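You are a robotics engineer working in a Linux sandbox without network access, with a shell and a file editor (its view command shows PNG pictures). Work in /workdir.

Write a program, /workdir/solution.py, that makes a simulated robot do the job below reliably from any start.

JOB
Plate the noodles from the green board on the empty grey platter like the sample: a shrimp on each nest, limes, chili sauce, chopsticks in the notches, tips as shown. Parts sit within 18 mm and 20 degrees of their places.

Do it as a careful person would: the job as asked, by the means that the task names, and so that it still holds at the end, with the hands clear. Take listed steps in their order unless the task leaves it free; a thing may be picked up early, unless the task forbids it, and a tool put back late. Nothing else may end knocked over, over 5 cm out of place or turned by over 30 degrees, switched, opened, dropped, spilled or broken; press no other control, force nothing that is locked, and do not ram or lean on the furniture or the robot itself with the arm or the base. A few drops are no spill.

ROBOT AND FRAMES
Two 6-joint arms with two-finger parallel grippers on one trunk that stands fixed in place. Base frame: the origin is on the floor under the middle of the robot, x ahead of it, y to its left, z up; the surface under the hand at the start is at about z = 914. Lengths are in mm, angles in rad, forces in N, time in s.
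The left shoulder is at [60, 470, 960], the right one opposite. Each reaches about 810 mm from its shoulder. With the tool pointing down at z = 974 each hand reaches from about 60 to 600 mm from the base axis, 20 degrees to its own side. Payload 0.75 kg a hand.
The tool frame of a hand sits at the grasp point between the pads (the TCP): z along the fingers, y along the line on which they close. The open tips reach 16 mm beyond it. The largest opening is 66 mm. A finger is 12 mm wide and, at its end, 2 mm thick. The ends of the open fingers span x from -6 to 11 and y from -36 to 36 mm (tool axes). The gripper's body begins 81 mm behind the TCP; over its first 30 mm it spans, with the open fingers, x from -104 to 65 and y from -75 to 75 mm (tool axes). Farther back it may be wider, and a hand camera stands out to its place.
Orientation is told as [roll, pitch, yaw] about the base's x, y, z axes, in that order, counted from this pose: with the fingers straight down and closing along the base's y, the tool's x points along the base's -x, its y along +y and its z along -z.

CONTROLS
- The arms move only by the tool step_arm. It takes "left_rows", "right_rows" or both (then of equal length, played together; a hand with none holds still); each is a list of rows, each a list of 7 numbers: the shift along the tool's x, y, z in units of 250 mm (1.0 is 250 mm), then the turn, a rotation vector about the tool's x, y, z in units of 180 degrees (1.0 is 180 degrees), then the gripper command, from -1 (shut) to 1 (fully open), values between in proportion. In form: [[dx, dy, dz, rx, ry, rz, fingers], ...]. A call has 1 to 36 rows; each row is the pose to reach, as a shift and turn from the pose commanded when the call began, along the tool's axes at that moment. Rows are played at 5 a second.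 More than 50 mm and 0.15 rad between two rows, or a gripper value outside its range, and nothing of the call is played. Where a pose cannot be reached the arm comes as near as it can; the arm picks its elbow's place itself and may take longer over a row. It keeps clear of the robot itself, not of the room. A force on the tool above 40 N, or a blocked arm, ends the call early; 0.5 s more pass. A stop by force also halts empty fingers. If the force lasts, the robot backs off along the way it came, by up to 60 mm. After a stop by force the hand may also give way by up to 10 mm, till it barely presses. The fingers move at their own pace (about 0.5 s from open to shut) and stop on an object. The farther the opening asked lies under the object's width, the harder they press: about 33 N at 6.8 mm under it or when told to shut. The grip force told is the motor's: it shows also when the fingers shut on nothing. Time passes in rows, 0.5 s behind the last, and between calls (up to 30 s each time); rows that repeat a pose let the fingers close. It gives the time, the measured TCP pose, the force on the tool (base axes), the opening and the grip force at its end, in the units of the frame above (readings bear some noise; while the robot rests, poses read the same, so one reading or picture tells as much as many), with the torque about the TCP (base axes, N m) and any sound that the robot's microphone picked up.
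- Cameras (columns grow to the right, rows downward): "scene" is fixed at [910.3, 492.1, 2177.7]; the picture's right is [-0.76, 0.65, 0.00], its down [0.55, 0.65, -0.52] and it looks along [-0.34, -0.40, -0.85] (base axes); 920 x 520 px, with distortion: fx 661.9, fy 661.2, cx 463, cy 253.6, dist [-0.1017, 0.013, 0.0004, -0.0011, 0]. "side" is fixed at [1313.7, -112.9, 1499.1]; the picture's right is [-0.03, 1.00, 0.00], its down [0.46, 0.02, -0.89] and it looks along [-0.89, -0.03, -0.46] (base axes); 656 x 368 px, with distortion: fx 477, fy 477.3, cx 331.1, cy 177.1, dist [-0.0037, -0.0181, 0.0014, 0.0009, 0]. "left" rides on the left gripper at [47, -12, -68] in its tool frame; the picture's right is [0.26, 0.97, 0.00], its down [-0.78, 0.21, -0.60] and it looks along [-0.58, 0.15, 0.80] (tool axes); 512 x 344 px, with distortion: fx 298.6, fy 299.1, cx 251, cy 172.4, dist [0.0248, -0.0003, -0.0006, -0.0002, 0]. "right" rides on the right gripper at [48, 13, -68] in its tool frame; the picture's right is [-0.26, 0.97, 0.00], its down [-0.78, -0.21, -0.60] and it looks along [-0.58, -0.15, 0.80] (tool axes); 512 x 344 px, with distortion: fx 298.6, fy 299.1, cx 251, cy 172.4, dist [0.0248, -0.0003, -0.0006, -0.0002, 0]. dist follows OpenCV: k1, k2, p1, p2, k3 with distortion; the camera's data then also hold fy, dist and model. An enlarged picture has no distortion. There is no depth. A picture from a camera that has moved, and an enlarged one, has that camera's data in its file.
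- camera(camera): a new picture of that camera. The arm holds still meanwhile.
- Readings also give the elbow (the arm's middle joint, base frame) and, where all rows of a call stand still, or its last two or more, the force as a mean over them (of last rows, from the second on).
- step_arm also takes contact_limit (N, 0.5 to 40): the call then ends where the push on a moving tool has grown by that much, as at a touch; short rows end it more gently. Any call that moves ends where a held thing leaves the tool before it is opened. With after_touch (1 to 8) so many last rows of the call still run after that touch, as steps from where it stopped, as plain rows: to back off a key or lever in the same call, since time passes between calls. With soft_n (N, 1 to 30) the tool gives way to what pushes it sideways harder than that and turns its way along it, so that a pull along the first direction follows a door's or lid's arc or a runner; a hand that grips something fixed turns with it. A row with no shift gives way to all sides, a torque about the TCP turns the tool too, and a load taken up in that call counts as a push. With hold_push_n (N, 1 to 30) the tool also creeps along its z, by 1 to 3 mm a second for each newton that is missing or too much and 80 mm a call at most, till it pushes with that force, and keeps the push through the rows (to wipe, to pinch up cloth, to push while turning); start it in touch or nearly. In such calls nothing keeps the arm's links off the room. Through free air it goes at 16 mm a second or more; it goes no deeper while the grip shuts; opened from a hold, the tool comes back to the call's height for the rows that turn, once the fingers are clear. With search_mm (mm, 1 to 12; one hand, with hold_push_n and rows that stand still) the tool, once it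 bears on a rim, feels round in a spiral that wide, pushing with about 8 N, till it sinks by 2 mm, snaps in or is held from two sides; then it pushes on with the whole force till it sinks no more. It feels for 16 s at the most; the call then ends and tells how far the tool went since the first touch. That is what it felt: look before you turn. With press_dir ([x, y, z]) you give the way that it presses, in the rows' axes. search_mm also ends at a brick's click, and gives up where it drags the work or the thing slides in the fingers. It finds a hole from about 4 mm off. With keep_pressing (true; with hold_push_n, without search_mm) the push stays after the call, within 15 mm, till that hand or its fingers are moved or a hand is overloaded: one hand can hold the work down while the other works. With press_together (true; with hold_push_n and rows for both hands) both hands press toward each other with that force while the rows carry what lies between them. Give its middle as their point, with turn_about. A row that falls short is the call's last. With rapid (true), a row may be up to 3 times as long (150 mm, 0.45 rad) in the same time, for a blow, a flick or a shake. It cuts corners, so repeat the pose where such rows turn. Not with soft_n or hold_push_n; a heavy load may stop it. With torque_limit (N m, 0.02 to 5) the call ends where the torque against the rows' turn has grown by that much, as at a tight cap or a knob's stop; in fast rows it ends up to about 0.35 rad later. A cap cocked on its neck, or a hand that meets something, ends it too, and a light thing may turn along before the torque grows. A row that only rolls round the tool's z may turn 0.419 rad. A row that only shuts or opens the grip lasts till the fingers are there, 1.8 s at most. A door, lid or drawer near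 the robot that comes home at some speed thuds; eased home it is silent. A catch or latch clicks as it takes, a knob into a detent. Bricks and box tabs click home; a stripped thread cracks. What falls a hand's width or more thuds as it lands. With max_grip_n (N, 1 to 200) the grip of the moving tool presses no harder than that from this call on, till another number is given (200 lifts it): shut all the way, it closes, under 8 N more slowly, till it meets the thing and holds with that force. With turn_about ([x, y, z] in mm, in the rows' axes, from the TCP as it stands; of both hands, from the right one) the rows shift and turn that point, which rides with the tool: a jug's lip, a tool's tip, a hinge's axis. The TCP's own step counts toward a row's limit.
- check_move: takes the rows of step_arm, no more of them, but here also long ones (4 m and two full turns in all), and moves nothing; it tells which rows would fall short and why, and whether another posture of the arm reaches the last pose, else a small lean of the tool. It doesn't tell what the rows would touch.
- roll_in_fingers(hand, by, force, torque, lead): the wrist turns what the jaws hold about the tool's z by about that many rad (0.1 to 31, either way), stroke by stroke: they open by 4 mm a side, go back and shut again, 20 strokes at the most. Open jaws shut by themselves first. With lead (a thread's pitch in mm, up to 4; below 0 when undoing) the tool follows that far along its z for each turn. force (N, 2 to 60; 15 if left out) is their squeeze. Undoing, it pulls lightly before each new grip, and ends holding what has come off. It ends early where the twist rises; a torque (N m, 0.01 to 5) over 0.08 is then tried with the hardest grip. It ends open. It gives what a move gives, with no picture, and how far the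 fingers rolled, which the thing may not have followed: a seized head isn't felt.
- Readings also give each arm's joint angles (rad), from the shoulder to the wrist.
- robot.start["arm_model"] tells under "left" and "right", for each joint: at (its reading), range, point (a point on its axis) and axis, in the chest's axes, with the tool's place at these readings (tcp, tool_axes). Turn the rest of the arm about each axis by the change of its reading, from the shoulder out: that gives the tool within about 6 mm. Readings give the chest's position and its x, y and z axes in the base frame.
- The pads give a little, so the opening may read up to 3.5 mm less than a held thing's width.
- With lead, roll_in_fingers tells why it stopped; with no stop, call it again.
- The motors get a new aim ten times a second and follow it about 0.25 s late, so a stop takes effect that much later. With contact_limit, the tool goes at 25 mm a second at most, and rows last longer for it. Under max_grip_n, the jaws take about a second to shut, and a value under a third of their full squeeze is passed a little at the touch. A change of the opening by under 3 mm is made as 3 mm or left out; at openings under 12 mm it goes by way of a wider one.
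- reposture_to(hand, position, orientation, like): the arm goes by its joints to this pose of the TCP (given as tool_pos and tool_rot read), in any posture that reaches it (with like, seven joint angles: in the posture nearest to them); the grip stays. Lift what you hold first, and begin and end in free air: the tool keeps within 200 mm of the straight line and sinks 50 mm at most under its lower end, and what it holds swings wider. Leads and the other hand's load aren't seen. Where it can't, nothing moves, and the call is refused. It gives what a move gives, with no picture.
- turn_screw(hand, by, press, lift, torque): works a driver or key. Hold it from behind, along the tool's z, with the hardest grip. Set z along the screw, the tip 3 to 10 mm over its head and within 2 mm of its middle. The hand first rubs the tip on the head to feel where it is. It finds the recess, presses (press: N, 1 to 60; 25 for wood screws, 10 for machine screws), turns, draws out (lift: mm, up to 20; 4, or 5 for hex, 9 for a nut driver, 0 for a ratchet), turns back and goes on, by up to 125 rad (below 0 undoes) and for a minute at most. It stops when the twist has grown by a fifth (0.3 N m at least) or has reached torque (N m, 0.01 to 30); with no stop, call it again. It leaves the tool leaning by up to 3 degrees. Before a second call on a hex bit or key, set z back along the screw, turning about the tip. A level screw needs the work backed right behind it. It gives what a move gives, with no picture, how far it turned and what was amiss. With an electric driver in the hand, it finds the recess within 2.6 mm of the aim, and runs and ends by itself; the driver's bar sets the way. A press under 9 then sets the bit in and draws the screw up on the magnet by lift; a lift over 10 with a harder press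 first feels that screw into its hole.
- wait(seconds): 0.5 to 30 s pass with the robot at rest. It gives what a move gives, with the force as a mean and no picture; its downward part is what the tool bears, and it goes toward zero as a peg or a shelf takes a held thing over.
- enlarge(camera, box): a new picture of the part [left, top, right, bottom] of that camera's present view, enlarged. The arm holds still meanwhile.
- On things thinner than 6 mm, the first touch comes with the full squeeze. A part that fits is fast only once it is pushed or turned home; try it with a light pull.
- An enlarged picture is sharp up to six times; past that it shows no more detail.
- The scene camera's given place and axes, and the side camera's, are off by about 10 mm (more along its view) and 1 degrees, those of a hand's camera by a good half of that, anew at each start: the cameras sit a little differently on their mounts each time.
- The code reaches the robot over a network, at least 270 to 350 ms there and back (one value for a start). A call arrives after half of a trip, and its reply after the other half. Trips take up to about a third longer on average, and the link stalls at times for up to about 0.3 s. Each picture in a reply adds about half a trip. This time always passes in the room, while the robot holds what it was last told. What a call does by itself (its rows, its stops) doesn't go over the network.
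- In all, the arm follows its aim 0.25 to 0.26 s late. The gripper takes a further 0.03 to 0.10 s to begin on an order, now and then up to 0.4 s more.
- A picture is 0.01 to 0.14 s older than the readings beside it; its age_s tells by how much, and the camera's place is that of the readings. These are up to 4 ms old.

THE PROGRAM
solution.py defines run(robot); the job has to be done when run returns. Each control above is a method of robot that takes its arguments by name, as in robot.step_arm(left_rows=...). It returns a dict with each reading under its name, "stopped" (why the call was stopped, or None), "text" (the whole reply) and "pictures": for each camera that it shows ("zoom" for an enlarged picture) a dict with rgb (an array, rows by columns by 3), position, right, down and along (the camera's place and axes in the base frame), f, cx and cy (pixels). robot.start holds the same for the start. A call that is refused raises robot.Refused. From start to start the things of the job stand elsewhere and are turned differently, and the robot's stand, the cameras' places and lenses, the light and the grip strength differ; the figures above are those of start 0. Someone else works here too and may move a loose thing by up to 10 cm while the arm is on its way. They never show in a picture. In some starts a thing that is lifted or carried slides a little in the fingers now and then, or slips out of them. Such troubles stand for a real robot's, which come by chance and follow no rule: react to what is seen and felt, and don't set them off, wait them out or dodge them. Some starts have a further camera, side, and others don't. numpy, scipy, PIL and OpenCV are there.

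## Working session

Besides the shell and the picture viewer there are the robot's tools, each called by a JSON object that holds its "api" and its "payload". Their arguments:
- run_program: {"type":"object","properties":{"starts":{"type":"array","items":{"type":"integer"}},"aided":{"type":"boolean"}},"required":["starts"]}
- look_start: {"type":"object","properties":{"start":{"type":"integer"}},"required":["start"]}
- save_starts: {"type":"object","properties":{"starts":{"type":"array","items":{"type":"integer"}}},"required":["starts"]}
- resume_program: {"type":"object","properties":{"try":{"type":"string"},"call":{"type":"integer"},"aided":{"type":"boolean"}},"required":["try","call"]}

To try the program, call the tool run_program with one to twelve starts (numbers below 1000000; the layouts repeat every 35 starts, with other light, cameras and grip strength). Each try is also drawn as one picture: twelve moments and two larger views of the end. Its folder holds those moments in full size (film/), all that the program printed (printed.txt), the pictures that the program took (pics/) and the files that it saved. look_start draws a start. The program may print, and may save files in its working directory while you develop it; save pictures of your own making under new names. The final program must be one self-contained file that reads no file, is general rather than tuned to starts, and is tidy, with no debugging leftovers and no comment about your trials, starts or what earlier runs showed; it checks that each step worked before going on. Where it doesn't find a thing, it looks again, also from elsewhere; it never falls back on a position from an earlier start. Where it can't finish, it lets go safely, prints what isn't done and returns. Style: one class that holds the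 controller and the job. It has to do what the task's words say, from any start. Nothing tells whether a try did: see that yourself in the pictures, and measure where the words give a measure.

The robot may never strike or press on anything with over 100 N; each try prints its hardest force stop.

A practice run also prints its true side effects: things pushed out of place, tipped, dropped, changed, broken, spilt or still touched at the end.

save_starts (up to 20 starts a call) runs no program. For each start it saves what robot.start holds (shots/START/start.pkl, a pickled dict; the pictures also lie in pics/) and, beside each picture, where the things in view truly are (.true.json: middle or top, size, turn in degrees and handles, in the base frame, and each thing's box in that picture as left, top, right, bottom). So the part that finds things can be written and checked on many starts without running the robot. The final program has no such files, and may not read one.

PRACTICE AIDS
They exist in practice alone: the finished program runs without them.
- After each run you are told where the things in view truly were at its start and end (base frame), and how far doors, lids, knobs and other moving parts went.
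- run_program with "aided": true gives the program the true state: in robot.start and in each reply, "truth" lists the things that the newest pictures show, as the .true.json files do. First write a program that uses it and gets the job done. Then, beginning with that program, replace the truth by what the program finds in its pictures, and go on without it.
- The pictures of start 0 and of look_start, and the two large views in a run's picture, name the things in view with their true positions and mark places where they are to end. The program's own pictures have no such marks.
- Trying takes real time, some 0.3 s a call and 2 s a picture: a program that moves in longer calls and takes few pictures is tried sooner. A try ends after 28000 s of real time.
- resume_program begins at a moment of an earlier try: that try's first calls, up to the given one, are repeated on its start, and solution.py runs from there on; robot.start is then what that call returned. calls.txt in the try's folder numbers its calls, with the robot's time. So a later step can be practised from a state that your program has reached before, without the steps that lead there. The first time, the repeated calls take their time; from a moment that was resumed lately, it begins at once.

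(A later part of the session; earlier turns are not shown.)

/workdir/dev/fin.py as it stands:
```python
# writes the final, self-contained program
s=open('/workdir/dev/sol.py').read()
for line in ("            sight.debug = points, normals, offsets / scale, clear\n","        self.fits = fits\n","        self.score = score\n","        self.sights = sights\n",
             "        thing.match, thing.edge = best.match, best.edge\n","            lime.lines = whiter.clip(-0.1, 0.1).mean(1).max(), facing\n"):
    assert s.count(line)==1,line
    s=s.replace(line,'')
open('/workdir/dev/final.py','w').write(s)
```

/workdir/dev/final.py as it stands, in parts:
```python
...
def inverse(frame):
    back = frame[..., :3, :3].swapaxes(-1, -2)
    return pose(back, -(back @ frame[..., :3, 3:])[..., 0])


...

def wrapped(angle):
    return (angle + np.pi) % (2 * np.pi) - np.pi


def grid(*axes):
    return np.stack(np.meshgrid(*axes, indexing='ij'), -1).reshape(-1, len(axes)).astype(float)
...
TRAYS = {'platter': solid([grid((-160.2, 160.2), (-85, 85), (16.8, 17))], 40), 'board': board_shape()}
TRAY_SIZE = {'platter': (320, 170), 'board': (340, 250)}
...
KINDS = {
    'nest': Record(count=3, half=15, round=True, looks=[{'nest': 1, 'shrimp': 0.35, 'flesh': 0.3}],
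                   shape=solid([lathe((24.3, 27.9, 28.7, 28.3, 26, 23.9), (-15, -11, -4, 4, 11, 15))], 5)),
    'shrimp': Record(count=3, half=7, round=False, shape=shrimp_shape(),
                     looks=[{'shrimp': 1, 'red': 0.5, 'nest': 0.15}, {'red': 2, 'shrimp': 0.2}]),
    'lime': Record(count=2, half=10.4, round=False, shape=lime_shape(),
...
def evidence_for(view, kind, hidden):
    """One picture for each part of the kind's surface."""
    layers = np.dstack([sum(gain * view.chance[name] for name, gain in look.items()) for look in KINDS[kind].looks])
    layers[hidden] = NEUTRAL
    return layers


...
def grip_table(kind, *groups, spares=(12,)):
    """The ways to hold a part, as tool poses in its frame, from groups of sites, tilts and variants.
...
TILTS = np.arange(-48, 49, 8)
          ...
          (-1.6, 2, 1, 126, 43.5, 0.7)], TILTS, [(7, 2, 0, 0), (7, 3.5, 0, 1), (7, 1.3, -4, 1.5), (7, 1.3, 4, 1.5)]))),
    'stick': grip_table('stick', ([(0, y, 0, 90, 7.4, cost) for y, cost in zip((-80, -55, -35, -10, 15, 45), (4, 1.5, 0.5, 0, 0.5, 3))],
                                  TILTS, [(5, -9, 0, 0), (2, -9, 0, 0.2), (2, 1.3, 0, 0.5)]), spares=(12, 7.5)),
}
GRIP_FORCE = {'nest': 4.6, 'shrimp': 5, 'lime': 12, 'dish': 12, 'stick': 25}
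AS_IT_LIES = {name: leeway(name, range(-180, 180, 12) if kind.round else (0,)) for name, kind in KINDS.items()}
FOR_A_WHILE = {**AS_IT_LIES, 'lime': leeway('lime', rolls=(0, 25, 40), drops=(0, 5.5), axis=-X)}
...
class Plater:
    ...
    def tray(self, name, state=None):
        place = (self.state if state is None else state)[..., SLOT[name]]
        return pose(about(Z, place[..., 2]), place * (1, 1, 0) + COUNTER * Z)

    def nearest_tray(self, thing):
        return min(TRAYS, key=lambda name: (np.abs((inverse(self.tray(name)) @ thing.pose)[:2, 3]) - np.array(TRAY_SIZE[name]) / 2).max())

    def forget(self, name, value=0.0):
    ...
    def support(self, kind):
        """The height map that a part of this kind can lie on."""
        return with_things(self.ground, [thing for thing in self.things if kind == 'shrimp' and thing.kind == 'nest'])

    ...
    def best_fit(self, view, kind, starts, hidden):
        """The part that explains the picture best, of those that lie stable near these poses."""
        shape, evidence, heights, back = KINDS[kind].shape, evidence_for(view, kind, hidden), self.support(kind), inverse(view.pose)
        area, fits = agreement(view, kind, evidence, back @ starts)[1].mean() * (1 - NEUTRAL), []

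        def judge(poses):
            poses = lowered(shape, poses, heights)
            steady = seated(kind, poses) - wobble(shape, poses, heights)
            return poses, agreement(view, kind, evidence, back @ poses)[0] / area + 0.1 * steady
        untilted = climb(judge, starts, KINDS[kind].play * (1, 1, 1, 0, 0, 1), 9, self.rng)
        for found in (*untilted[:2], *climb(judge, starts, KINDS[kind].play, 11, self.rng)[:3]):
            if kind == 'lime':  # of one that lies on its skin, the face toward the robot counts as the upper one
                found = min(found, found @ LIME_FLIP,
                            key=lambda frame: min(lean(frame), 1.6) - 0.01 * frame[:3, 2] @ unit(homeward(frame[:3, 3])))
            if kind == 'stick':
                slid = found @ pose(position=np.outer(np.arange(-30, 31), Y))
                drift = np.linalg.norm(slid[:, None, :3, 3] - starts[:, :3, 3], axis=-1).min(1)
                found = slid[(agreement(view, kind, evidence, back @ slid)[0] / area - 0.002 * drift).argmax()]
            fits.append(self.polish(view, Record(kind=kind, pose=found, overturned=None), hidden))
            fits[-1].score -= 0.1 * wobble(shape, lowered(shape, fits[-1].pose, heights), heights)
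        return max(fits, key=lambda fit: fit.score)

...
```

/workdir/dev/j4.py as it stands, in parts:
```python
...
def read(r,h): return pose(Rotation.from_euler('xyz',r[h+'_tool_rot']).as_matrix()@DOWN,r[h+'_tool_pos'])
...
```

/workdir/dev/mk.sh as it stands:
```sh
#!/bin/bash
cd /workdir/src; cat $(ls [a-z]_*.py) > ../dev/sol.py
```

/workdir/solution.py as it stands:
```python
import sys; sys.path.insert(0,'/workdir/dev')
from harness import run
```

```bash
cd /workdir/dev; export OMP_NUM_THREADS=1; python - <<'E'
import sys; sys.path.insert(0,'.')
import glob
def sub(a,b):
    hits=[f for f in glob.glob('/workdir/src/[a-z]_*.py') if a in open(f).read()]
    assert len(hits)==1,(a,hits)
    s=open(hits[0]).read(); assert s.count(a)==1
    open(hits[0],'w').write(s.replace(a,b))
sub("""    'stick': grip_table('stick', ([(0, y, 0, 90, 7.4, cost) for y, cost in zip((-80, -55, -35, -10, 15, 45), (4, 1.5, 0.5, 0, 0.5, 3))],
                                  TILTS, [(5, -9, 0, 0), (2, -9, 0, 0.2), (2, 1.3, 0, 0.5)]), spares=(12, 7.5)),
""","""    'stick': grip_table(
        'stick',
        ([(0, y, 0, 90, 7.4, cost) for y, cost in zip((-80, -55, -35, -10, 15, 45), (4, 1.5, 0.5, 0, 0.5, 3))], TILTS,
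         [(5, -9, 0, 0), (2, -9, 0, 0.2), (2, 1.3, 0, 0.5)]), spares=(12, 7.5)),
""")
sub("""        return min(TRAYS, key=lambda name: (np.abs((inverse(self.tray(name)) @ thing.pose)[:2, 3]) - np.array(TRAY_SIZE[name]) / 2).max())
""","""        offsets = {name: np.abs((inverse(self.tray(name)) @ thing.pose)[:2, 3]) for name in TRAYS}
        return min(TRAYS, key=lambda name: (offsets[name] - np.array(TRAY_SIZE[name]) / 2).max())
""")
sub("""        shape, evidence, heights, back = KINDS[kind].shape, evidence_for(view, kind, hidden), self.support(kind), inverse(view.pose)
""","""        shape, heights, back = KINDS[kind].shape, self.support(kind), inverse(view.pose)
        evidence = evidence_for(view, kind, hidden)
""")
E
./mk.sh; python fin.py; awk 'length>130 {print NR": "length}' final.py; grep -n -A5 "def obstacles" final.py; python -c "
import ast,re
src=open('final.py').read(); t=ast.parse(src)
names=[n.name for n in ast.walk(t) if isinstance(n,ast.FunctionDef)]
for n in names:
    if len(re.findall(r'\b'+n+r'\b',src))<2: print('unused',n)
for n in set(re.findall(r'\b[A-Z][A-Z_]{2,}\b',src)):
    if len(re.findall(r'\b'+n+r'\b',src))<2: print('unused',n)
"; python -c "import final"; cp final.py ../solution.py; cp -r ../src ../src_v12
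```

```text
1085:    def obstacles(self, things):
1086-        """Height maps of the trays and these things: with a tight margin, with an easy one, and for travel."""
1087-        return Record(**{name: with_things(self.wider_ground[margin], things, margin) + np.float32(FLOOR_GAP)
1088-                         for name, margin in (('tight', 2), ('easy', 6), ('far', 14))})
1089-
1090-    def strain(self, hand, tools, openings, widths, obstacles):
unused wrapped
unused run
unused __init__
unused WARP_INVERSE_MAP
unused INTER_LINEAR
unused BORDER_REPLICATE
unused MORPH_CROSS
```

```bash
cd /workdir/dev; grep -n wrapped *.py | head -5; python - <<'E'
s=open('/workdir/src/a_base.py').read()
a='''def wrapped(angle):
    return (angle + np.pi) % (2 * np.pi) - np.pi


'''
assert s.count(a)==1
open('/workdir/src/a_base.py','w').write(s.replace(a,''))
E
./mk.sh; python fin.py; python -c "import final"; cp final.py ../solution.py; cp ../src/*.py ../src_v12/; md5sum ../solution.py; cat chk.py
```

```text
bm.py:11:    dy=0 if KINDS[t.kind].round else np.degrees(wrapped(np.arctan2(P[1,0],P[0,0])-np.radians(x['yaw'])))
final.py:72:def wrapped(angle):
harness.py:35:        return f"err {p-x['centre']} yaw {0 if KINDS[t.kind].round else np.degrees(wrapped(np.arctan2(t.pose[1,0],t.pose[0,0])+heading(G)-np.radians(x['yaw']))):.0f} tilt {np.degrees(lean(t.pose)):.0f}/{x['tilt']}"
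s5.py:18:    im,_=top(rgb(v),c,a,945,185,125,.8); cv2.putText(im,f'{s} {np.degrees(wrapped(a)):.0f} / {T["oblong platter"]["yaw"]:.0f}',(3,14),0,.45,(0,255,0)); ims.append(im)
sol.py:72:def wrapped(angle):
1b6030789f48f0db489456ef158d5a9b  ../solution.py
# end errors by truth, from the logs of aided runs (or from pasted text: chk.py -t file)
import sys,glob,re,numpy as np,lg
from itertools import permutations
PL={'noodle nest':([(31,35.4),(-42.6,35.4),(-116,35.4)],None,935),'jumbo shrimp':([(31,36.8),(-42.6,36.8),(-116,36.8)],20,957),'lime wedge':([(-40.3,-42),(-112.5,-42)],0,930),'chili sauce dish':([(40,-41)],None,931),'red chopstick':([(108,-3.5),(134,-3.5)],0,931)}
def check(T):
    p=[t for t in T if t['name']=='oblong platter'][-1]; a=np.radians(p['yaw']); R=np.array([[np.cos(a),-np.sin(a)],[np.sin(a),np.cos(a)]]); o=[]; ok=True
    for n,(P,yaw,z) in PL.items():
        X=[t for t in T if t['name']==n]
        if len(X)!=len(P): o.append(f'{n[-4:]} n={len(X)}'); ok=False; continue
        uv=(np.array([t['centre'][:2] for t in X])-p['centre'][:2])@R
        d=min(np.linalg.norm(uv[list(q)]-P,axis=1).max() for q in permutations(range(len(P))))
        dy=0 if yaw is None else max(abs((t['yaw']-p['yaw']-yaw+180)%360-180) for t in X); dz=max(abs(t['centre'][2]-z) for t in X)
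        ok&=d<18 and dy<20 and dz<3; o.append(f'{n.split()[-1]} {d:.0f}mm'+(f'/{dy:.0f}deg' if yaw is not None else '')+(f' dz{dz:.0f}' if dz>1.5 else ''))
    return ('OK  ' if ok else 'BAD ')+', '.join(o)
if sys.argv[1]=='-t':
    for l in open(sys.argv[2]):
        T=[dict(name=m[1].strip(),centre=[float(v) for v in m[2].split(',')],yaw=float(m[3])) for m in re.finditer(r'([a-z ]+) middle \[(.*?)\], turned ([-\d.]+)',l)]
        if T: print(l.split()[0],check(T))
else:
  for d in sorted(sum([glob.glob(f'/workdir/runs/{a}*') for a in sys.argv[1:]],[])):
    L=lg.stream(d+'/log.pkl'); Ts=[r['truth'] for n,k,r in L if n=='enlarge' and r.get('truth')][-2:]
    T=list({(t['name'],tuple(t['centre'])):t for x in Ts for t in x}.values()); print(d.split('/')[-1],check(T))
```

```bash
cd /workdir/dev; head -12 harness.py; cat stub.py
```

```text
"""development wrapper: logs everything, the controller itself never sees the truth"""
import pickle,time,traceback,sys
from sol import *
import sol,viz
np.set_printoptions(linewidth=220,suppress=True,precision=1)
NAME={'noodle nest':'nest','jumbo shrimp':'shrimp','lime wedge':'lime','chili sauce dish':'dish','red chopstick':'stick'}
class Log:
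    def __init__(s,robot,start=None):
        s.r=robot; s.start=start or robot.start; s.Refused=robot.Refused; s.n=0; s.truth=s.start.get('truth'); s.f=open('log.pkl','wb'); pickle.dump(('start',{},s.start),s.f); s.t0=time.time()
    def __getattr__(s,name):
        def f(**k):
            r=getattr(s.r,name)(**k); s.n+=1; q=dict(r); q['pictures']={}
import sys; sys.path.insert(0,'/workdir/dev')
from harness import run
```

{"api": "run_program", "payload": {"starts": [801,808,812,819,825,833]}}

```text
start 801: the program ran to its end; ended at 1300 s after 485 calls; force stops 0; side effects: none; picture: runs/048_start801/film.png
truly, at the start (base frame, mm): oblong platter middle [482.0, -213.0, 923.0], turned 34.0 degrees; noodle nest middle [582.0, 345.0, 936.0], turned 134.0 degrees; noodle nest middle [307.0, 274.0, 935.0], turned 2.0 degrees; noodle nest middle [527.0, 138.0, 939.0], turned -89.0 degrees; jumbo shrimp middle [465.0, 306.0, 931.0], turned 1.0 degrees; jumbo shrimp middle [575.0, 224.0, 931.0], turned -100.0 degrees; jumbo shrimp middle [448.0, 168.0, 931.0], turned 51.0 degrees; lime wedge middle [551.0, 47.0, 934.0], turned 81.0 degrees; lime wedge middle [586.0, 143.0, 929.0], turned -89.0 degrees; chili sauce dish middle [413.0, 82.0, 935.0], turned -22.0 degrees; red chopstick middle [392.0, 242.0, 942.0], turned -179.0 degrees; red chopstick middle [356.0, 241.0, 942.0], turned -179.0 degrees; garnish board middle [447.0, 208.0, 926.0], turned -89.0 degrees
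truly, at the end (base frame, mm): oblong platter middle [482.0, -213.0, 923.0], turned 34.0 degrees; noodle nest middle [487.0, -166.0, 935.0], turned 61.0 degrees; noodle nest middle [428.0, -207.0, 935.0], turned 47.0 degrees; noodle nest middle [366.0, -249.0, 935.0], turned -152.0 degrees; jumbo shrimp middle [430.0, -205.0, 957.0], turned 55.0 degrees; jumbo shrimp middle [490.0, -165.0, 957.0], turned 59.0 degrees; jumbo shrimp middle [367.0, -246.0, 957.0], turned 53.0 degrees; lime wedge middle [473.0, -269.0, 930.0], turned 36.0 degrees; lime wedge middle [413.0, -312.0, 930.0], turned 36.0 degrees; chili sauce dish middle [539.0, -227.0, 931.0], turned 12.0 degrees; red chopstick middle [574.0, -153.0, 931.0], turned 34.0 degrees; red chopstick middle [596.0, -140.0, 931.0], turned 34.0 degrees; sample dish middle [481.0, -562.0, 966.0], turned -88.0 degrees
All parts are plated.

start 808: the program ran to its end; ended at 1298 s after 462 calls; force stops 0; side effects: none; picture: runs/048_start808/film.png
truly, at the start (base frame, mm): oblong platter middle [405.0, -68.0, 923.0], turned -77.0 degrees; noodle nest middle [547.0, 462.0, 939.0], turned 3.0 degrees; noodle nest middle [578.0, 337.0, 936.0], turned 92.0 degrees; noodle nest middle [523.0, 248.0, 939.0], turned -88.0 degrees; jumbo shrimp middle [437.0, 426.0, 931.0], turned -88.0 degrees; jumbo shrimp middle [498.0, 349.0, 931.0], turned 109.0 degrees; jumbo shrimp middle [444.0, 276.0, 931.0], turned 52.0 degrees; lime wedge middle [506.0, 136.0, 929.0], turned 7.0 degrees; lime wedge middle [283.0, 438.0, 919.0], turned -91.0 degrees; chili sauce dish middle [580.0, 138.0, 931.0], turned 159.0 degrees; red chopstick middle [385.0, 348.0, 942.0], turned -178.0 degrees; red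 chopstick middle [349.0, 347.0, 942.0], turned -178.0 degrees; garnish board middle [442.0, 316.0, 926.0], turned -88.0 degrees; sample dish middle [466.0, -463.0, 966.0], turned -78.0 degrees
truly, at the end (base frame, mm): oblong platter middle [405.0, -68.0, 923.0], turned -77.0 degrees; noodle nest middle [414.0, 53.0, 935.0], turned -110.0 degrees; noodle nest middle [432.0, -19.0, 935.0], turned 51.0 degrees; noodle nest middle [446.0, -91.0, 935.0], turned -93.0 degrees; jumbo shrimp middle [447.0, -91.0, 957.0], turned -58.0 degrees; jumbo shrimp middle [431.0, -19.0, 957.0], turned -52.0 degrees; jumbo shrimp middle [414.0, 50.0, 957.0], turned -58.0 degrees; lime wedge middle [355.0, -38.0, 930.0], turned -75.0 degrees; lime wedge middle [340.0, 32.0, 930.0], turned -77.0 degrees; chili sauce dish middle [371.0, -115.0, 931.0], turned -168.0 degrees; red chopstick middle [435.0, -198.0, 931.0], turned -78.0 degrees; red chopstick middle [426.0, -173.0, 931.0], turned -77.0 degrees; sample dish middle [466.0, -463.0, 966.0], turned -78.0 degrees
All parts are plated.

start 812: the program ran to its end; ended at 1056 s after 376 calls; force stops 0; side effects: none; picture: runs/048_start812/film.png
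truly, at the start (base frame, mm): oblong platter middle [456.0, -43.0, 923.0], turned -7.0 degrees; noodle nest middle [553.0, 465.0, 939.0], turned -97.0 degrees; noodle nest middle [521.0, 375.0, 939.0], turned -121.0 degrees; noodle nest middle [585.0, 278.0, 937.0], turned 114.0 degrees; jumbo shrimp middle [322.0, 425.0, 921.0], turned -113.0 degrees; jumbo shrimp middle [293.0, 238.0, 921.0], turned -96.0 degrees; jumbo shrimp middle [317.0, 342.0, 927.0], turned -36.0 degrees; lime wedge middle [545.0, 201.0, 934.0], turned -130.0 degrees; lime wedge middle [466.0, 314.0, 934.0], turned -9.0 degrees; chili sauce dish middle [419.0, 197.0, 933.0], turned 52.0 degrees; red chopstick middle [413.0, 411.0, 942.0], turned 173.0 degrees; red chopstick middle [377.0, 415.0, 942.0], turned 173.0 degrees; garnish board middle [464.0, 370.0, 926.0], turned -97.0 degrees; sample dish middle [497.0, -434.0, 966.0], turned -104.0 degrees
truly, at the end (base frame, mm): oblong platter middle [456.0, -43.0, 923.0], turned -7.0 degrees; noodle nest middle [346.0, 8.0, 935.0], turned -152.0 degrees; noodle nest middle [491.0, -12.0, 935.0], turned -152.0 degrees; noodle nest middle [417.0, 1.0, 935.0], turned 85.0 degrees; jumbo shrimp middle [492.0, -12.0, 957.0], turned 12.0 degrees; jumbo shrimp middle [419.0, 0.0, 957.0], turned 13.0 degrees; jumbo shrimp middle [346.0, 6.0, 957.0], turned 16.0 degrees; lime wedge middle [341.0, -71.0, 930.0], turned -6.0 degrees; lime wedge middle [412.0, -80.0, 930.0], turned -7.0 degrees; chili sauce dish middle [490.0, -89.0, 931.0], turned 61.0 degrees; red chopstick middle [588.0, -66.0, 931.0], turned -7.0 degrees; red chopstick middle [562.0, -61.0, 931.0], turned -7.0 degrees; sample dish middle [497.0, -434.0, 966.0], turned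 -104.0 degrees
All parts are plated.

start 819: the program ran to its end; ended at 1113 s after 423 calls; force stops 0; side effects: none; picture: runs/048_start819/film.png
truly, at the start (base frame, mm): oblong platter middle [513.0, -92.0, 923.0], turned -165.0 degrees; noodle nest middle [521.0, 464.0, 939.0], turned -57.0 degrees; noodle nest middle [571.0, 377.0, 937.0], turned -3.0 degrees; noodle nest middle [568.0, 275.0, 939.0], turned 180.0 degrees; jumbo shrimp middle [431.0, 436.0, 931.0], turned -83.0 degrees; jumbo shrimp middle [463.0, 274.0, 931.0], turned 80.0 degrees; jumbo shrimp middle [463.0, 194.0, 931.0], turned 81.0 degrees; lime wedge middle [529.0, 170.0, 934.0], turned -57.0 degrees; lime wedge middle [317.0, 211.0, 931.0], turned 3.0 degrees; chili sauce dish middle [373.0, 132.0, 931.0], turned -147.0 degrees; red chopstick middle [385.0, 355.0, 942.0], turned -173.0 degrees; red chopstick middle [349.0, 351.0, 942.0], turned -173.0 degrees; garnish board middle [444.0, 327.0, 926.0], turned -83.0 degrees
truly, at the end (base frame, mm): oblong platter middle [513.0, -92.0, 923.0], turned -165.0 degrees; noodle nest middle [625.0, -101.0, 935.0], turned -137.0 degrees; noodle nest middle [491.0, -134.0, 935.0], turned -94.0 degrees; noodle nest middle [562.0, -114.0, 935.0], turned 122.0 degrees; jumbo shrimp middle [625.0, -101.0, 957.0], turned -137.0 degrees; jumbo shrimp middle [560.0, -116.0, 957.0], turned -139.0 degrees; jumbo shrimp middle [493.0, -136.0, 957.0], turned -146.0 degrees; lime wedge middle [602.0, -27.0, 930.0], turned -171.0 degrees; lime wedge middle [538.0, -41.0, 930.0], turned -163.0 degrees; chili sauce dish middle [463.0, -62.0, 931.0], turned -132.0 degrees; red chopstick middle [408.0, -118.0,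 931.0], turned -165.0 degrees; red chopstick middle [383.0, -124.0, 931.0], turned -164.0 degrees; sample dish middle [461.0, -482.0, 966.0], turned -92.0 degrees
All parts are plated.

start 825: the program ran to its end; ended at 1372 s after 511 calls; force stops 0; side effects: none; picture: runs/048_start825/film.png
truly, at the start (base frame, mm): oblong platter middle [501.0, -120.0, 923.0], turned -3.0 degrees; noodle nest middle [556.0, 441.0, 936.0], turned 62.0 degrees; noodle nest middle [503.0, 341.0, 939.0], turned 122.0 degrees; noodle nest middle [517.0, 226.0, 939.0], turned -85.0 degrees; jumbo shrimp middle [413.0, 371.0, 931.0], turned 4.0 degrees; jumbo shrimp middle [431.0, 480.0, 925.0], turned 123.0 degrees; jumbo shrimp middle [437.0, 250.0, 931.0], turned 55.0 degrees; lime wedge middle [287.0, 238.0, 919.0], turned -80.0 degrees; lime wedge middle [489.0, 98.0, 919.0], turned -1.0 degrees; chili sauce dish middle [372.0, 130.0, 935.0], turned -13.0 degrees; red chopstick middle [376.0, 320.0, 942.0], turned -175.0 degrees; red chopstick middle [340.0, 317.0, 942.0], turned -175.0 degrees; garnish board middle [433.0, 290.0, 926.0], turned -85.0 degrees
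truly, at the end (base frame, mm): oblong platter middle [501.0, -120.0, 923.0], turned -3.0 degrees; noodle nest middle [458.0, -81.0, 935.0], turned 9.0 degrees; noodle nest middle [388.0, -80.0, 935.0], turned 91.0 degrees; noodle nest middle [531.0, -86.0, 935.0], turned -135.0 degrees; jumbo shrimp middle [461.0, -80.0, 957.0], turned 20.0 degrees; jumbo shrimp middle [387.0, -78.0, 957.0], turned 14.0 degrees; jumbo shrimp middle [534.0, -87.0, 957.0], turned 19.0 degrees; lime wedge middle [387.0, -157.0, 930.0], turned -2.0 degrees; lime wedge middle [458.0, -159.0, 930.0], turned -2.0 degrees; chili sauce dish middle [539.0, -161.0, 931.0], turned -51.0 degrees; red chopstick middle [635.0, -129.0, 931.0], turned -2.0 degrees; red chopstick middle [610.0, -128.0, 931.0], turned -3.0 degrees; sample dish middle [513.0, -461.0, 966.0], turned -76.0 degrees
All parts are plated.

start 833: the program ran to its end; ended at 1461 s after 541 calls; force stops 0; side effects: none; picture: runs/048_start833/film.png
truly, at the start (base frame, mm): oblong platter middle [397.0, -201.0, 923.0], turned -86.0 degrees; noodle nest middle [585.0, 354.0, 935.0], turned -77.0 degrees; noodle nest middle [578.0, 205.0, 937.0], turned -114.0 degrees; noodle nest middle [523.0, 124.0, 939.0], turned -90.0 degrees; jumbo shrimp middle [429.0, 316.0, 931.0], turned -95.0 degrees; jumbo shrimp middle [557.0, 10.0, 924.0], turned -45.0 degrees; jumbo shrimp middle [469.0, 209.0, 931.0], turned -75.0 degrees; lime wedge middle [520.0, 68.0, 934.0], turned 0.0 degrees; lime wedge middle [445.0, 71.0, 934.0], turned 0.0 degrees; chili sauce dish middle [312.0, 42.0, 932.0], turned 134.0 degrees; red chopstick middle [390.0, 230.0, 942.0], turned -180.0 degrees; red chopstick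 middle [354.0, 230.0, 942.0], turned -180.0 degrees; garnish board middle [445.0, 195.0, 926.0], turned -90.0 degrees
truly, at the end (base frame, mm): oblong platter middle [397.0, -201.0, 923.0], turned -86.0 degrees; noodle nest middle [428.0, -157.0, 935.0], turned -96.0 degrees; noodle nest middle [426.0, -82.0, 935.0], turned -163.0 degrees; noodle nest middle [433.0, -231.0, 935.0], turned -56.0 degrees; jumbo shrimp middle [427.0, -81.0, 957.0], turned -67.0 degrees; jumbo shrimp middle [433.0, -230.0, 957.0], turned -64.0 degrees; jumbo shrimp middle [430.0, -156.0, 957.0], turned -65.0 degrees; lime wedge middle [347.0, -92.0, 930.0], turned -87.0 degrees; lime wedge middle [352.0, -163.0, 930.0], turned -83.0 degrees; chili sauce dish middle [357.0, -244.0, 931.0], turned -178.0 degrees; red chopstick middle [405.0, -308.0, 931.0], turned -86.0 degrees; red chopstick middle [401.0, -335.0, 931.0], turned -86.0 degrees; sample dish middle [440.0, -571.0, 966.0], turned -91.0 degrees
All parts are plated.
```

```bash
cd /workdir; md5sum solution.py dev/final.py; ls runs | tail -8; ls runs/048_start801; cat > /tmp/e48.txt <<'E'
801 oblong platter middle [482.0, -213.0, 923.0], turned 34.0 degrees; noodle nest middle [487.0, -166.0, 935.0], turned 61.0 degrees; noodle nest middle [428.0, -207.0, 935.0], turned 47.0 degrees; noodle nest middle [366.0, -249.0, 935.0], turned -152.0 degrees; jumbo shrimp middle [430.0, -205.0, 957.0], turned 55.0 degrees; jumbo shrimp middle [490.0, -165.0, 957.0], turned 59.0 degrees; jumbo shrimp middle [367.0, -246.0, 957.0], turned 53.0 degrees; lime wedge middle [473.0, -269.0, 930.0], turned 36.0 degrees; lime wedge middle [413.0, -312.0, 930.0], turned 36.0 degrees; chili sauce dish middle [539.0, -227.0, 931.0], turned 12.0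 degrees; red chopstick middle [574.0, -153.0, 931.0], turned 34.0 degrees; red chopstick middle [596.0, -140.0, 931.0], turned 34.0 degrees
808 oblong platter middle [405.0, -68.0, 923.0], turned -77.0 degrees; noodle nest middle [414.0, 53.0, 935.0], turned -110.0 degrees; noodle nest middle [432.0, -19.0, 935.0], turned 51.0 degrees; noodle nest middle [446.0, -91.0, 935.0], turned -93.0 degrees; jumbo shrimp middle [447.0, -91.0, 957.0], turned -58.0 degrees; jumbo shrimp middle [431.0, -19.0, 957.0], turned -52.0 degrees; jumbo shrimp middle [414.0, 50.0, 957.0], turned -58.0 degrees; lime wedge middle [355.0, -38.0, 930.0], turned -75.0 degrees; lime wedge middle [340.0, 32.0, 930.0], turned -77.0 degrees; chili sauce dish middle [371.0, -115.0, 931.0], turned -168.0 degrees; red chopstick middle [435.0, -198.0, 931.0], turned -78.0 degrees; red chopstick middle [426.0, -173.0, 931.0], turned -77.0 degrees
812 oblong platter middle [456.0, -43.0, 923.0], turned -7.0 degrees; noodle nest middle [346.0, 8.0, 935.0], turned -152.0 degrees; noodle nest middle [491.0, -12.0, 935.0], turned -152.0 degrees; noodle nest middle [417.0, 1.0, 935.0], turned 85.0 degrees; jumbo shrimp middle [492.0, -12.0, 957.0], turned 12.0 degrees; jumbo shrimp middle [419.0, 0.0, 957.0], turned 13.0 degrees; jumbo shrimp middle [346.0, 6.0, 957.0], turned 16.0 degrees; lime wedge middle [341.0, -71.0, 930.0], turned -6.0 degrees; lime wedge middle [412.0, -80.0, 930.0], turned -7.0 degrees; chili sauce dish middle [490.0, -89.0, 931.0], turned 61.0 degrees; red chopstick middle [588.0, -66.0, 931.0], turned -7.0 degrees; red chopstick middle [562.0, -61.0, 931.0], turned -7.0 degrees
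819 oblong platter middle [513.0, -92.0, 923.0], turned -165.0 degrees; noodle nest middle [625.0, -101.0, 935.0], turned -137.0 degrees; noodle nest middle [491.0, -134.0, 935.0], turned -94.0 degrees; noodle nest middle [562.0, -114.0, 935.0], turned 122.0 degrees; jumbo shrimp middle [625.0, -101.0, 957.0], turned -137.0 degrees; jumbo shrimp middle [560.0, -116.0, 957.0], turned -139.0 degrees; jumbo shrimp middle [493.0, -136.0, 957.0], turned -146.0 degrees; lime wedge middle [602.0, -27.0, 930.0], turned -171.0 degrees; lime wedge middle [538.0, -41.0, 930.0], turned -163.0 degrees; chili sauce dish middle [463.0, -62.0, 931.0], turned -132.0 degrees; red chopstick middle [408.0, -118.0, 931.0], turned -165.0 degrees; red chopstick middle [383.0, -124.0, 931.0], turned -164.0 degrees
825 oblong platter middle [501.0, -120.0, 923.0], turned -3.0 degrees; noodle nest middle [458.0, -81.0, 935.0], turned 9.0 degrees; noodle nest middle [388.0, -80.0, 935.0], turned 91.0 degrees; noodle nest middle [531.0, -86.0, 935.0], turned -135.0 degrees; jumbo shrimp middle [461.0, -80.0, 957.0], turned 20.0 degrees; jumbo shrimp middle [387.0, -78.0, 957.0], turned 14.0 degrees; jumbo shrimp middle [534.0, -87.0, 957.0], turned 19.0 degrees; lime wedge middle [387.0, -157.0, 930.0], turned -2.0 degrees; lime wedge middle [458.0, -159.0, 930.0], turned -2.0 degrees; chili sauce dish middle [539.0, -161.0, 931.0], turned -51.0 degrees; red chopstick middle [635.0, -129.0, 931.0], turned -2.0 degrees; red chopstick middle [610.0, -128.0, 931.0], turned -3.0 degrees
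833 oblong platter middle [397.0, -201.0, 923.0], turned -86.0 degrees; noodle nest middle [428.0, -157.0, 935.0], turned -96.0 degrees; noodle nest middle [426.0, -82.0, 935.0], turned -163.0 degrees; noodle nest middle [433.0, -231.0, 935.0], turned -56.0 degrees; jumbo shrimp middle [427.0, -81.0, 957.0], turned -67.0 degrees; jumbo shrimp middle [433.0, -230.0, 957.0], turned -64.0 degrees; jumbo shrimp middle [430.0, -156.0, 957.0], turned -65.0 degrees; lime wedge middle [347.0, -92.0, 930.0], turned -87.0 degrees; lime wedge middle [352.0, -163.0, 930.0], turned -83.0 degrees; chili sauce dish middle [357.0, -244.0, 931.0], turned -178.0 degrees; red chopstick middle [405.0, -308.0, 931.0], turned -86.0 degrees; red chopstick middle [401.0, -335.0, 931.0], turned -86.0 degrees
E
cd dev; python chk.py -t /tmp/e48.txt; head -c 1500 ../runs/048_start801/calls.txt
```

```text
1b6030789f48f0db489456ef158d5a9b  solution.py
1b6030789f48f0db489456ef158d5a9b  dev/final.py
047_start762
047_start769
048_start801
048_start808
048_start812
048_start819
048_start825
048_start833
calls.txt
film
film.png
pics
printed.txt
solution.py
801 OK  nest 1mm, shrimp 4mm/5deg, wedge 2mm/2deg, dish 3mm, chopstick 3mm/0deg
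808 OK  nest 2mm, shrimp 3mm/5deg, wedge 1mm/2deg, dish 3mm, chopstick 4mm/1deg
812 OK  nest 4mm, shrimp 2mm/3deg, wedge 2mm/1deg, dish 1mm, chopstick 3mm/0deg
819 OK  nest 10mm, shrimp 10mm/8deg, wedge 10mm/6deg, dish 1mm, chopstick 1mm/1deg
825 OK  nest 3mm, shrimp 2mm/3deg, wedge 1mm/1deg, dish 2mm, chopstick 2mm/1deg
833 OK  nest 2mm, shrimp 3mm/2deg, wedge 1mm/3deg, dish 2mm, chopstick 4mm/0deg
1 4.0 s step_arm
2 10.4 s step_arm
3 10.8 s camera
4 13.0 s enlarge
5 13.8 s enlarge
6 22.3 s step_arm
7 27.1 s step_arm
8 27.5 s camera
9 33.0 s step_arm
10 33.4 s camera
11 36.9 s step_arm
12 37.2 s camera
13 41.9 s step_arm
14 42.2 s camera
15 46.1 s step_arm
16 46.5 s camera
17 51.6 s step_arm
18 52.0 s camera
19 58.7 s step_arm
20 59.0 s camera
21 66.0 s step_arm
22 75.3 s step_arm
23 80.2 s step_arm
24 80.5 s camera
25 84.0 s step_arm
26 84.4 s camera
27 89.1 s step_arm
28 89.5 s camera
29 93.0 s step_arm
30 93.3 s camera
31 97.5 s step_arm
32 97.8 s camera
33 102.1 s step_arm
34 102.5 s camera
35 108.4 s step_arm
36 108.8 s camera
37 115.7 s step_arm
38 120.0 s enlarge
39 129.7 s enlarge
40 146.3 s enlarge
41 147.6 s enlarge
42 162.1 s step_arm
43 167.2 s step_arm
44 167.5 s camera
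45 176.0 s step_arm
46 183.2 s step_arm
47 190.1 s step_arm
48 190.5 s camera
49 197.5 s step_arm
50 209.8 s step_arm
51 210.1 s camera
52 211.8 s step_arm
53 214.1 s step_arm
54 216.3 s step_arm
55 218.0 s step_arm
56 219.2 s step_arm
57 223.3 s step_arm
58 223.6 s camera
59 225.7 s step_arm
60 226.8 s step_arm
61 227.8 s step_arm
62 229.2 s step_arm
63 230.7 s step_arm
64 232.7 s step_arm
65 233.1 s camera
66 240.6 s step_arm
67 241.0 s enlarge
68 242.3 s enlarge
69 259.0 s step_arm
70 259.3 s camera
71 261.0 s step_arm
72 263.3 s step_arm
73 264.3 s step_arm
74 265.4 s step_arm
75 267.6 s step_arm
76 269.1 s step_arm
77 270.3 s step_arm
78 275.4 s step_arm
79 275.7 s camera
80 277.5 s ste
```

View /workdir/runs/048_start819/film.png

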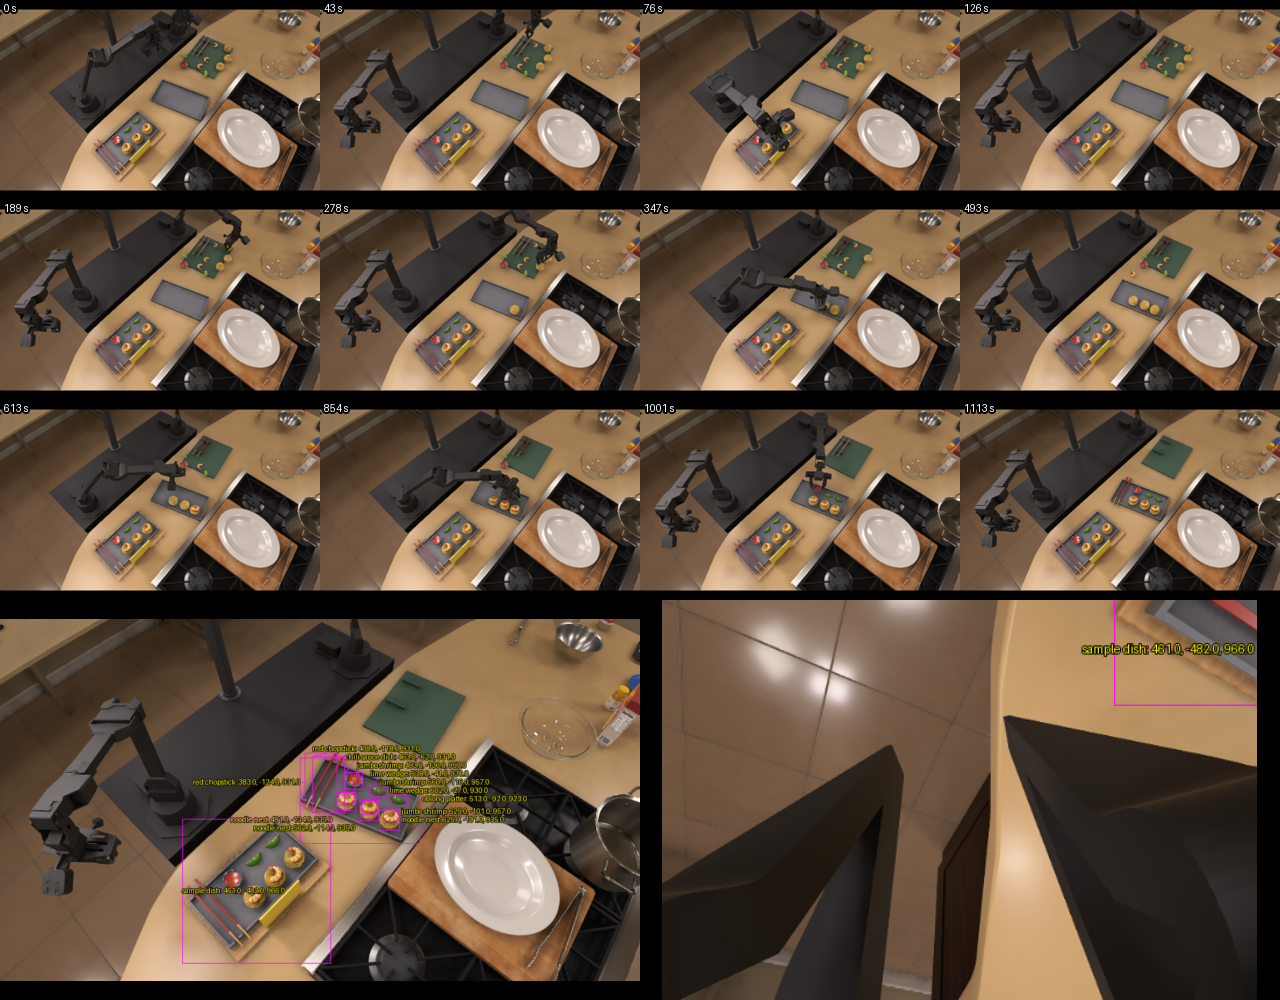

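{"api": "run_program", "payload": {"starts": [846,850,856,860,866,874]}}

```text
start 846: the program ran to its end; ended at 1143 s after 442 calls; force stops 0; side effects: none; picture: runs/049_start846/film.png
truly, at the start (base frame, mm): oblong platter middle [521.0, -97.0, 923.0], turned -166.0 degrees; noodle nest middle [590.0, 333.0, 939.0], turned -97.0 degrees; noodle nest middle [579.0, 246.0, 939.0], turned -97.0 degrees; noodle nest middle [360.0, 281.0, 935.0], turned -92.0 degrees; jumbo shrimp middle [631.0, 408.0, 926.0], turned 172.0 degrees; jumbo shrimp middle [504.0, 273.0, 931.0], turned -27.0 degrees; jumbo shrimp middle [495.0, 199.0, 931.0], turned 43.0 degrees; lime wedge middle [595.0, 92.0, 934.0], turned -15.0 degrees; lime wedge middle [582.0, 179.0, 934.0], turned -152.0 degrees; chili sauce dish middle [390.0, 71.0, 932.0], turned 9.0 degrees; red chopstick middle [449.0, 280.0, 942.0], turned 173.0 degrees; red chopstick middle [413.0, 284.0, 942.0], turned 173.0 degrees; garnish board middle [499.0, 238.0, 926.0], turned -97.0 degrees
truly, at the end (base frame, mm): oblong platter middle [521.0, -97.0, 923.0], turned -166.0 degrees; noodle nest middle [571.0, -121.0, 935.0], turned -155.0 degrees; noodle nest middle [634.0, -110.0, 935.0], turned -143.0 degrees; noodle nest middle [499.0, -139.0, 935.0], turned 43.0 degrees; jumbo shrimp middle [500.0, -142.0, 957.0], turned -139.0 degrees; jumbo shrimp middle [634.0, -106.0, 957.0], turned -140.0 degrees; jumbo shrimp middle [572.0, -121.0, 957.0], turned -140.0 degrees; lime wedge middle [547.0, -48.0, 930.0], turned -165.0 degrees; lime wedge middle [612.0, -33.0, 930.0], turned -172.0 degrees; chili sauce dish middle [472.0, -68.0, 931.0], turned 26.0 degrees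; red chopstick middle [392.0, -127.0, 931.0], turned -165.0 degrees; red chopstick middle [417.0, -120.0, 931.0], turned -165.0 degrees; sample dish middle [451.0, -451.0, 966.0], turned -90.0 degrees
All parts are plated.

start 850: the program ran to its end; ended at 1001 s after 365 calls; force stops 0; side effects: none; picture: runs/049_start850/film.png
truly, at the start (base frame, mm): oblong platter middle [454.0, -139.0, 923.0], turned -6.0 degrees; noodle nest middle [555.0, 282.0, 939.0], turned -25.0 degrees; noodle nest middle [528.0, 200.0, 939.0], turned -90.0 degrees; noodle nest middle [527.0, 112.0, 939.0], turned -90.0 degrees; jumbo shrimp middle [489.0, 370.0, 924.0], turned 165.0 degrees; jumbo shrimp middle [448.0, 187.0, 931.0], turned -167.0 degrees; jumbo shrimp middle [309.0, 84.0, 926.0], turned -166.0 degrees; lime wedge middle [568.0, 34.0, 934.0], turned 125.0 degrees; lime wedge middle [451.0, 81.0, 934.0], turned -24.0 degrees; chili sauce dish middle [379.0, 59.0, 935.0], turned -90.0 degrees; red chopstick middle [395.0, 219.0, 942.0], turned 180.0 degrees; red chopstick middle [359.0, 219.0, 942.0], turned 180.0 degrees; garnish board middle [450.0, 183.0, 926.0], turned -90.0 degrees
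truly, at the end (base frame, mm): oblong platter middle [454.0, -139.0, 923.0], turned -6.0 degrees; noodle nest middle [414.0, -99.0, 935.0], turned -30.0 degrees; noodle nest middle [489.0, -103.0, 935.0], turned -132.0 degrees; noodle nest middle [348.0, -93.0, 935.0], turned -115.0 degrees; jumbo shrimp middle [350.0, -93.0, 957.0], turned 12.0 degrees; jumbo shrimp middle [416.0, -101.0, 957.0], turned 17.0 degrees; jumbo shrimp middle [490.0, -108.0, 957.0], turned 18.0 degrees; lime wedge middle [410.0, -177.0, 930.0], turned -4.0 degrees; lime wedge middle [340.0, -171.0, 930.0], turned -3.0 degrees; chili sauce dish middle [490.0, -184.0, 931.0], turned 108.0 degrees; red chopstick middle [561.0, -149.0, 931.0], turned -5.0 degrees; red chopstick middle [588.0, -153.0, 931.0], turned -6.0 degrees; sample dish middle [518.0, -487.0, 966.0], turned -75.0 degrees
All parts are plated.

start 856: the program ran to its end; ended at 1040 s after 408 calls; force stops 0; side effects: none; picture: runs/049_start856/film.png
truly, at the start (base frame, mm): oblong platter middle [526.0, -71.0, 923.0], turned -165.0 degrees; noodle nest middle [457.0, 483.0, 935.0], turned -115.0 degrees; noodle nest middle [562.0, 340.0, 939.0], turned -76.0 degrees; noodle nest middle [547.0, 175.0, 939.0], turned -2.0 degrees; jumbo shrimp middle [457.0, 406.0, 931.0], turned -88.0 degrees; jumbo shrimp middle [471.0, 246.0, 931.0], turned 6.0 degrees; jumbo shrimp middle [579.0, 257.0, 931.0], turned 116.0 degrees; lime wedge middle [536.0, 403.0, 934.0], turned -176.0 degrees; lime wedge middle [464.0, 172.0, 934.0], turned 2.0 degrees; chili sauce dish middle [373.0, 169.0, 935.0], turned -155.0 degrees; red chopstick middle [405.0, 329.0, 942.0], turned -178.0 degrees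; red chopstick middle [369.0, 328.0, 942.0], turned -178.0 degrees; garnish board middle [461.0, 296.0, 926.0], turned -88.0 degrees; sample dish middle [542.0, -409.0, 966.0], turned -79.0 degrees
truly, at the end (base frame, mm): oblong platter middle [526.0, -71.0, 923.0], turned -165.0 degrees; noodle nest middle [504.0, -114.0, 935.0], turned 60.0 degrees; noodle nest middle [638.0, -82.0, 935.0], turned -132.0 degrees; noodle nest middle [574.0, -96.0, 935.0], turned -12.0 degrees; jumbo shrimp middle [638.0, -80.0, 957.0], turned -134.0 degrees; jumbo shrimp middle [574.0, -95.0, 957.0], turned -141.0 degrees; jumbo shrimp middle [505.0, -113.0, 957.0], turned -145.0 degrees; lime wedge middle [617.0, 2.0, 930.0], turned -158.0 degrees; lime wedge middle [548.0, -24.0, 930.0], turned -164.0 degrees; chili sauce dish middle [477.0, -43.0, 931.0], turned -163.0 degrees; red chopstick middle [420.0, -97.0, 931.0], turned -165.0 degrees; red chopstick middle [395.0, -105.0, 931.0], turned -165.0 degrees
All parts are plated.

start 860: the program ran to its end; ended at 1244 s after 463 calls; force stops 0; side effects: none; picture: runs/049_start860/film.png
truly, at the start (base frame, mm): oblong platter middle [501.0, -120.0, 923.0], turned -3.0 degrees; noodle nest middle [556.0, 441.0, 936.0], turned 62.0 degrees; noodle nest middle [503.0, 341.0, 939.0], turned 122.0 degrees; noodle nest middle [517.0, 226.0, 939.0], turned -85.0 degrees; jumbo shrimp middle [413.0, 371.0, 931.0], turned 4.0 degrees; jumbo shrimp middle [431.0, 480.0, 925.0], turned 123.0 degrees; jumbo shrimp middle [437.0, 250.0, 931.0], turned 55.0 degrees; lime wedge middle [287.0, 238.0, 919.0], turned -80.0 degrees; lime wedge middle [489.0, 98.0, 919.0], turned -1.0 degrees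; chili sauce dish middle [372.0, 130.0, 935.0], turned -13.0 degrees; red chopstick middle [376.0, 320.0, 942.0], turned -175.0 degrees; red chopstick middle [340.0, 317.0, 942.0], turned -175.0 degrees; garnish board middle [433.0, 290.0, 926.0], turned -85.0 degrees
truly, at the end (base frame, mm): oblong platter middle [501.0, -120.0, 923.0], turned -3.0 degrees; noodle nest middle [457.0, -82.0, 935.0], turned 9.0 degrees; noodle nest middle [534.0, -86.0, 935.0], turned 60.0 degrees; noodle nest middle [385.0, -81.0, 935.0], turned -100.0 degrees; jumbo shrimp middle [390.0, -76.0, 957.0], turned 19.0 degrees; jumbo shrimp middle [458.0, -82.0, 957.0], turned 14.0 degrees; jumbo shrimp middle [535.0, -83.0, 957.0], turned 23.0 degrees; lime wedge middle [388.0, -156.0, 930.0], turned -3.0 degrees; lime wedge middle [460.0, -160.0, 930.0], turned -2.0 degrees; chili sauce dish middle [539.0, -163.0, 931.0], turned -52.0 degrees; red chopstick middle [636.0, -130.0, 931.0], turned -3.0 degrees; red chopstick middle [608.0, -127.0, 931.0], turned -2.0 degrees; sample dish middle [513.0, -461.0, 966.0], turned -76.0 degrees
All parts are plated.

start 866: the program ran to its end; ended at 1023 s after 391 calls; force stops 0; side effects: none; picture: runs/049_start866/film.png
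truly, at the start (base frame, mm): oblong platter middle [502.0, -53.0, 923.0], turned -164.0 degrees; noodle nest middle [630.0, 485.0, 939.0], turned -58.0 degrees; noodle nest middle [573.0, 356.0, 939.0], turned -95.0 degrees; noodle nest middle [623.0, 263.0, 936.0], turned -14.0 degrees; jumbo shrimp middle [511.0, 521.0, 927.0], turned 70.0 degrees; jumbo shrimp middle [605.0, 167.0, 921.0], turned -157.0 degrees; jumbo shrimp middle [498.0, 284.0, 931.0], turned -173.0 degrees; lime wedge middle [542.0, 201.0, 934.0], turned -159.0 degrees; lime wedge middle [352.0, 308.0, 929.0], turned -85.0 degrees; chili sauce dish middle [364.0, 222.0, 935.0], turned 138.0 degrees; red chopstick middle [442.0, 385.0, 942.0], turned 175.0 degrees; red chopstick middle [406.0, 388.0, 942.0], turned 175.0 degrees; garnish board middle [494.0, 345.0, 926.0], turned -95.0 degrees
truly, at the end (base frame, mm): oblong platter middle [502.0, -53.0, 923.0], turned -164.0 degrees; noodle nest middle [551.0, -74.0, 935.0], turned -148.0 degrees; noodle nest middle [618.0, -59.0, 935.0], turned -138.0 degrees; noodle nest middle [481.0, -95.0, 935.0], turned -58.0 degrees; jumbo shrimp middle [481.0, -96.0, 957.0], turned -143.0 degrees; jumbo shrimp middle [554.0, -72.0, 957.0], turned -136.0 degrees; jumbo shrimp middle [616.0, -61.0, 957.0], turned -138.0 degrees; lime wedge middle [591.0, 25.0, 930.0], turned -164.0 degrees; lime wedge middle [526.0, -5.0, 930.0], turned -157.0 degrees; chili sauce dish middle [452.0, -24.0, 931.0], turned 118.0 degrees; red chopstick middle [374.0, -91.0, 931.0], turned -163.0 degrees; red chopstick middle [399.0, -82.0, 931.0], turned -163.0 degrees
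All parts are plated.

start 874: the program ran to its end; ended at 1409 s after 509 calls; force stops 0; side effects: none; picture: runs/049_start874/film.png
truly, at the start (base frame, mm): oblong platter middle [469.0, -169.0, 923.0], turned 16.0 degrees; noodle nest middle [528.0, 381.0, 935.0], turned 103.0 degrees; noodle nest middle [517.0, 210.0, 939.0], turned -88.0 degrees; noodle nest middle [547.0, 137.0, 939.0], turned 19.0 degrees; jumbo shrimp middle [522.0, 276.0, 931.0], turned -179.0 degrees; jumbo shrimp middle [431.0, 290.0, 931.0], turned 46.0 degrees; jumbo shrimp middle [435.0, 193.0, 931.0], turned 118.0 degrees; lime wedge middle [591.0, 57.0, 922.0], turned -91.0 degrees; lime wedge middle [459.0, 91.0, 934.0], turned 152.0 degrees; chili sauce dish middle [356.0, 43.0, 935.0], turned 34.0 degrees; red chopstick middle [384.0, 223.0, 942.0], turned -178.0 degrees; red chopstick middle [348.0, 221.0, 942.0], turned -178.0 degrees; garnish board middle [440.0, 190.0, 926.0], turned -88.0 degrees
truly, at the end (base frame, mm): oblong platter middle [469.0, -169.0, 923.0], turned 16.0 degrees; noodle nest middle [417.0, -146.0, 935.0], turned -49.0 degrees; noodle nest middle [488.0, -126.0, 935.0], turned -131.0 degrees; noodle nest middle [347.0, -165.0, 935.0], turned -13.0 degrees; jumbo shrimp middle [489.0, -126.0, 957.0], turned 39.0 degrees; jumbo shrimp middle [419.0, -145.0, 957.0], turned 38.0 degrees; jumbo shrimp middle [350.0, -165.0, 957.0], turned 38.0 degrees; lime wedge middle [442.0, -219.0, 930.0], turned 17.0 degrees; lime wedge middle [373.0, -239.0, 930.0], turned 17.0 degrees; chili sauce dish middle [518.0, -198.0, 931.0], turned 50.0 degrees; red chopstick middle [573.0, -139.0, 931.0], turned 16.0 degrees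; red chopstick middle [598.0, -131.0, 931.0], turned 16.0 degrees; sample dish middle [524.0, -540.0, 966.0], turned -74.0 degrees
All parts are plated.
```

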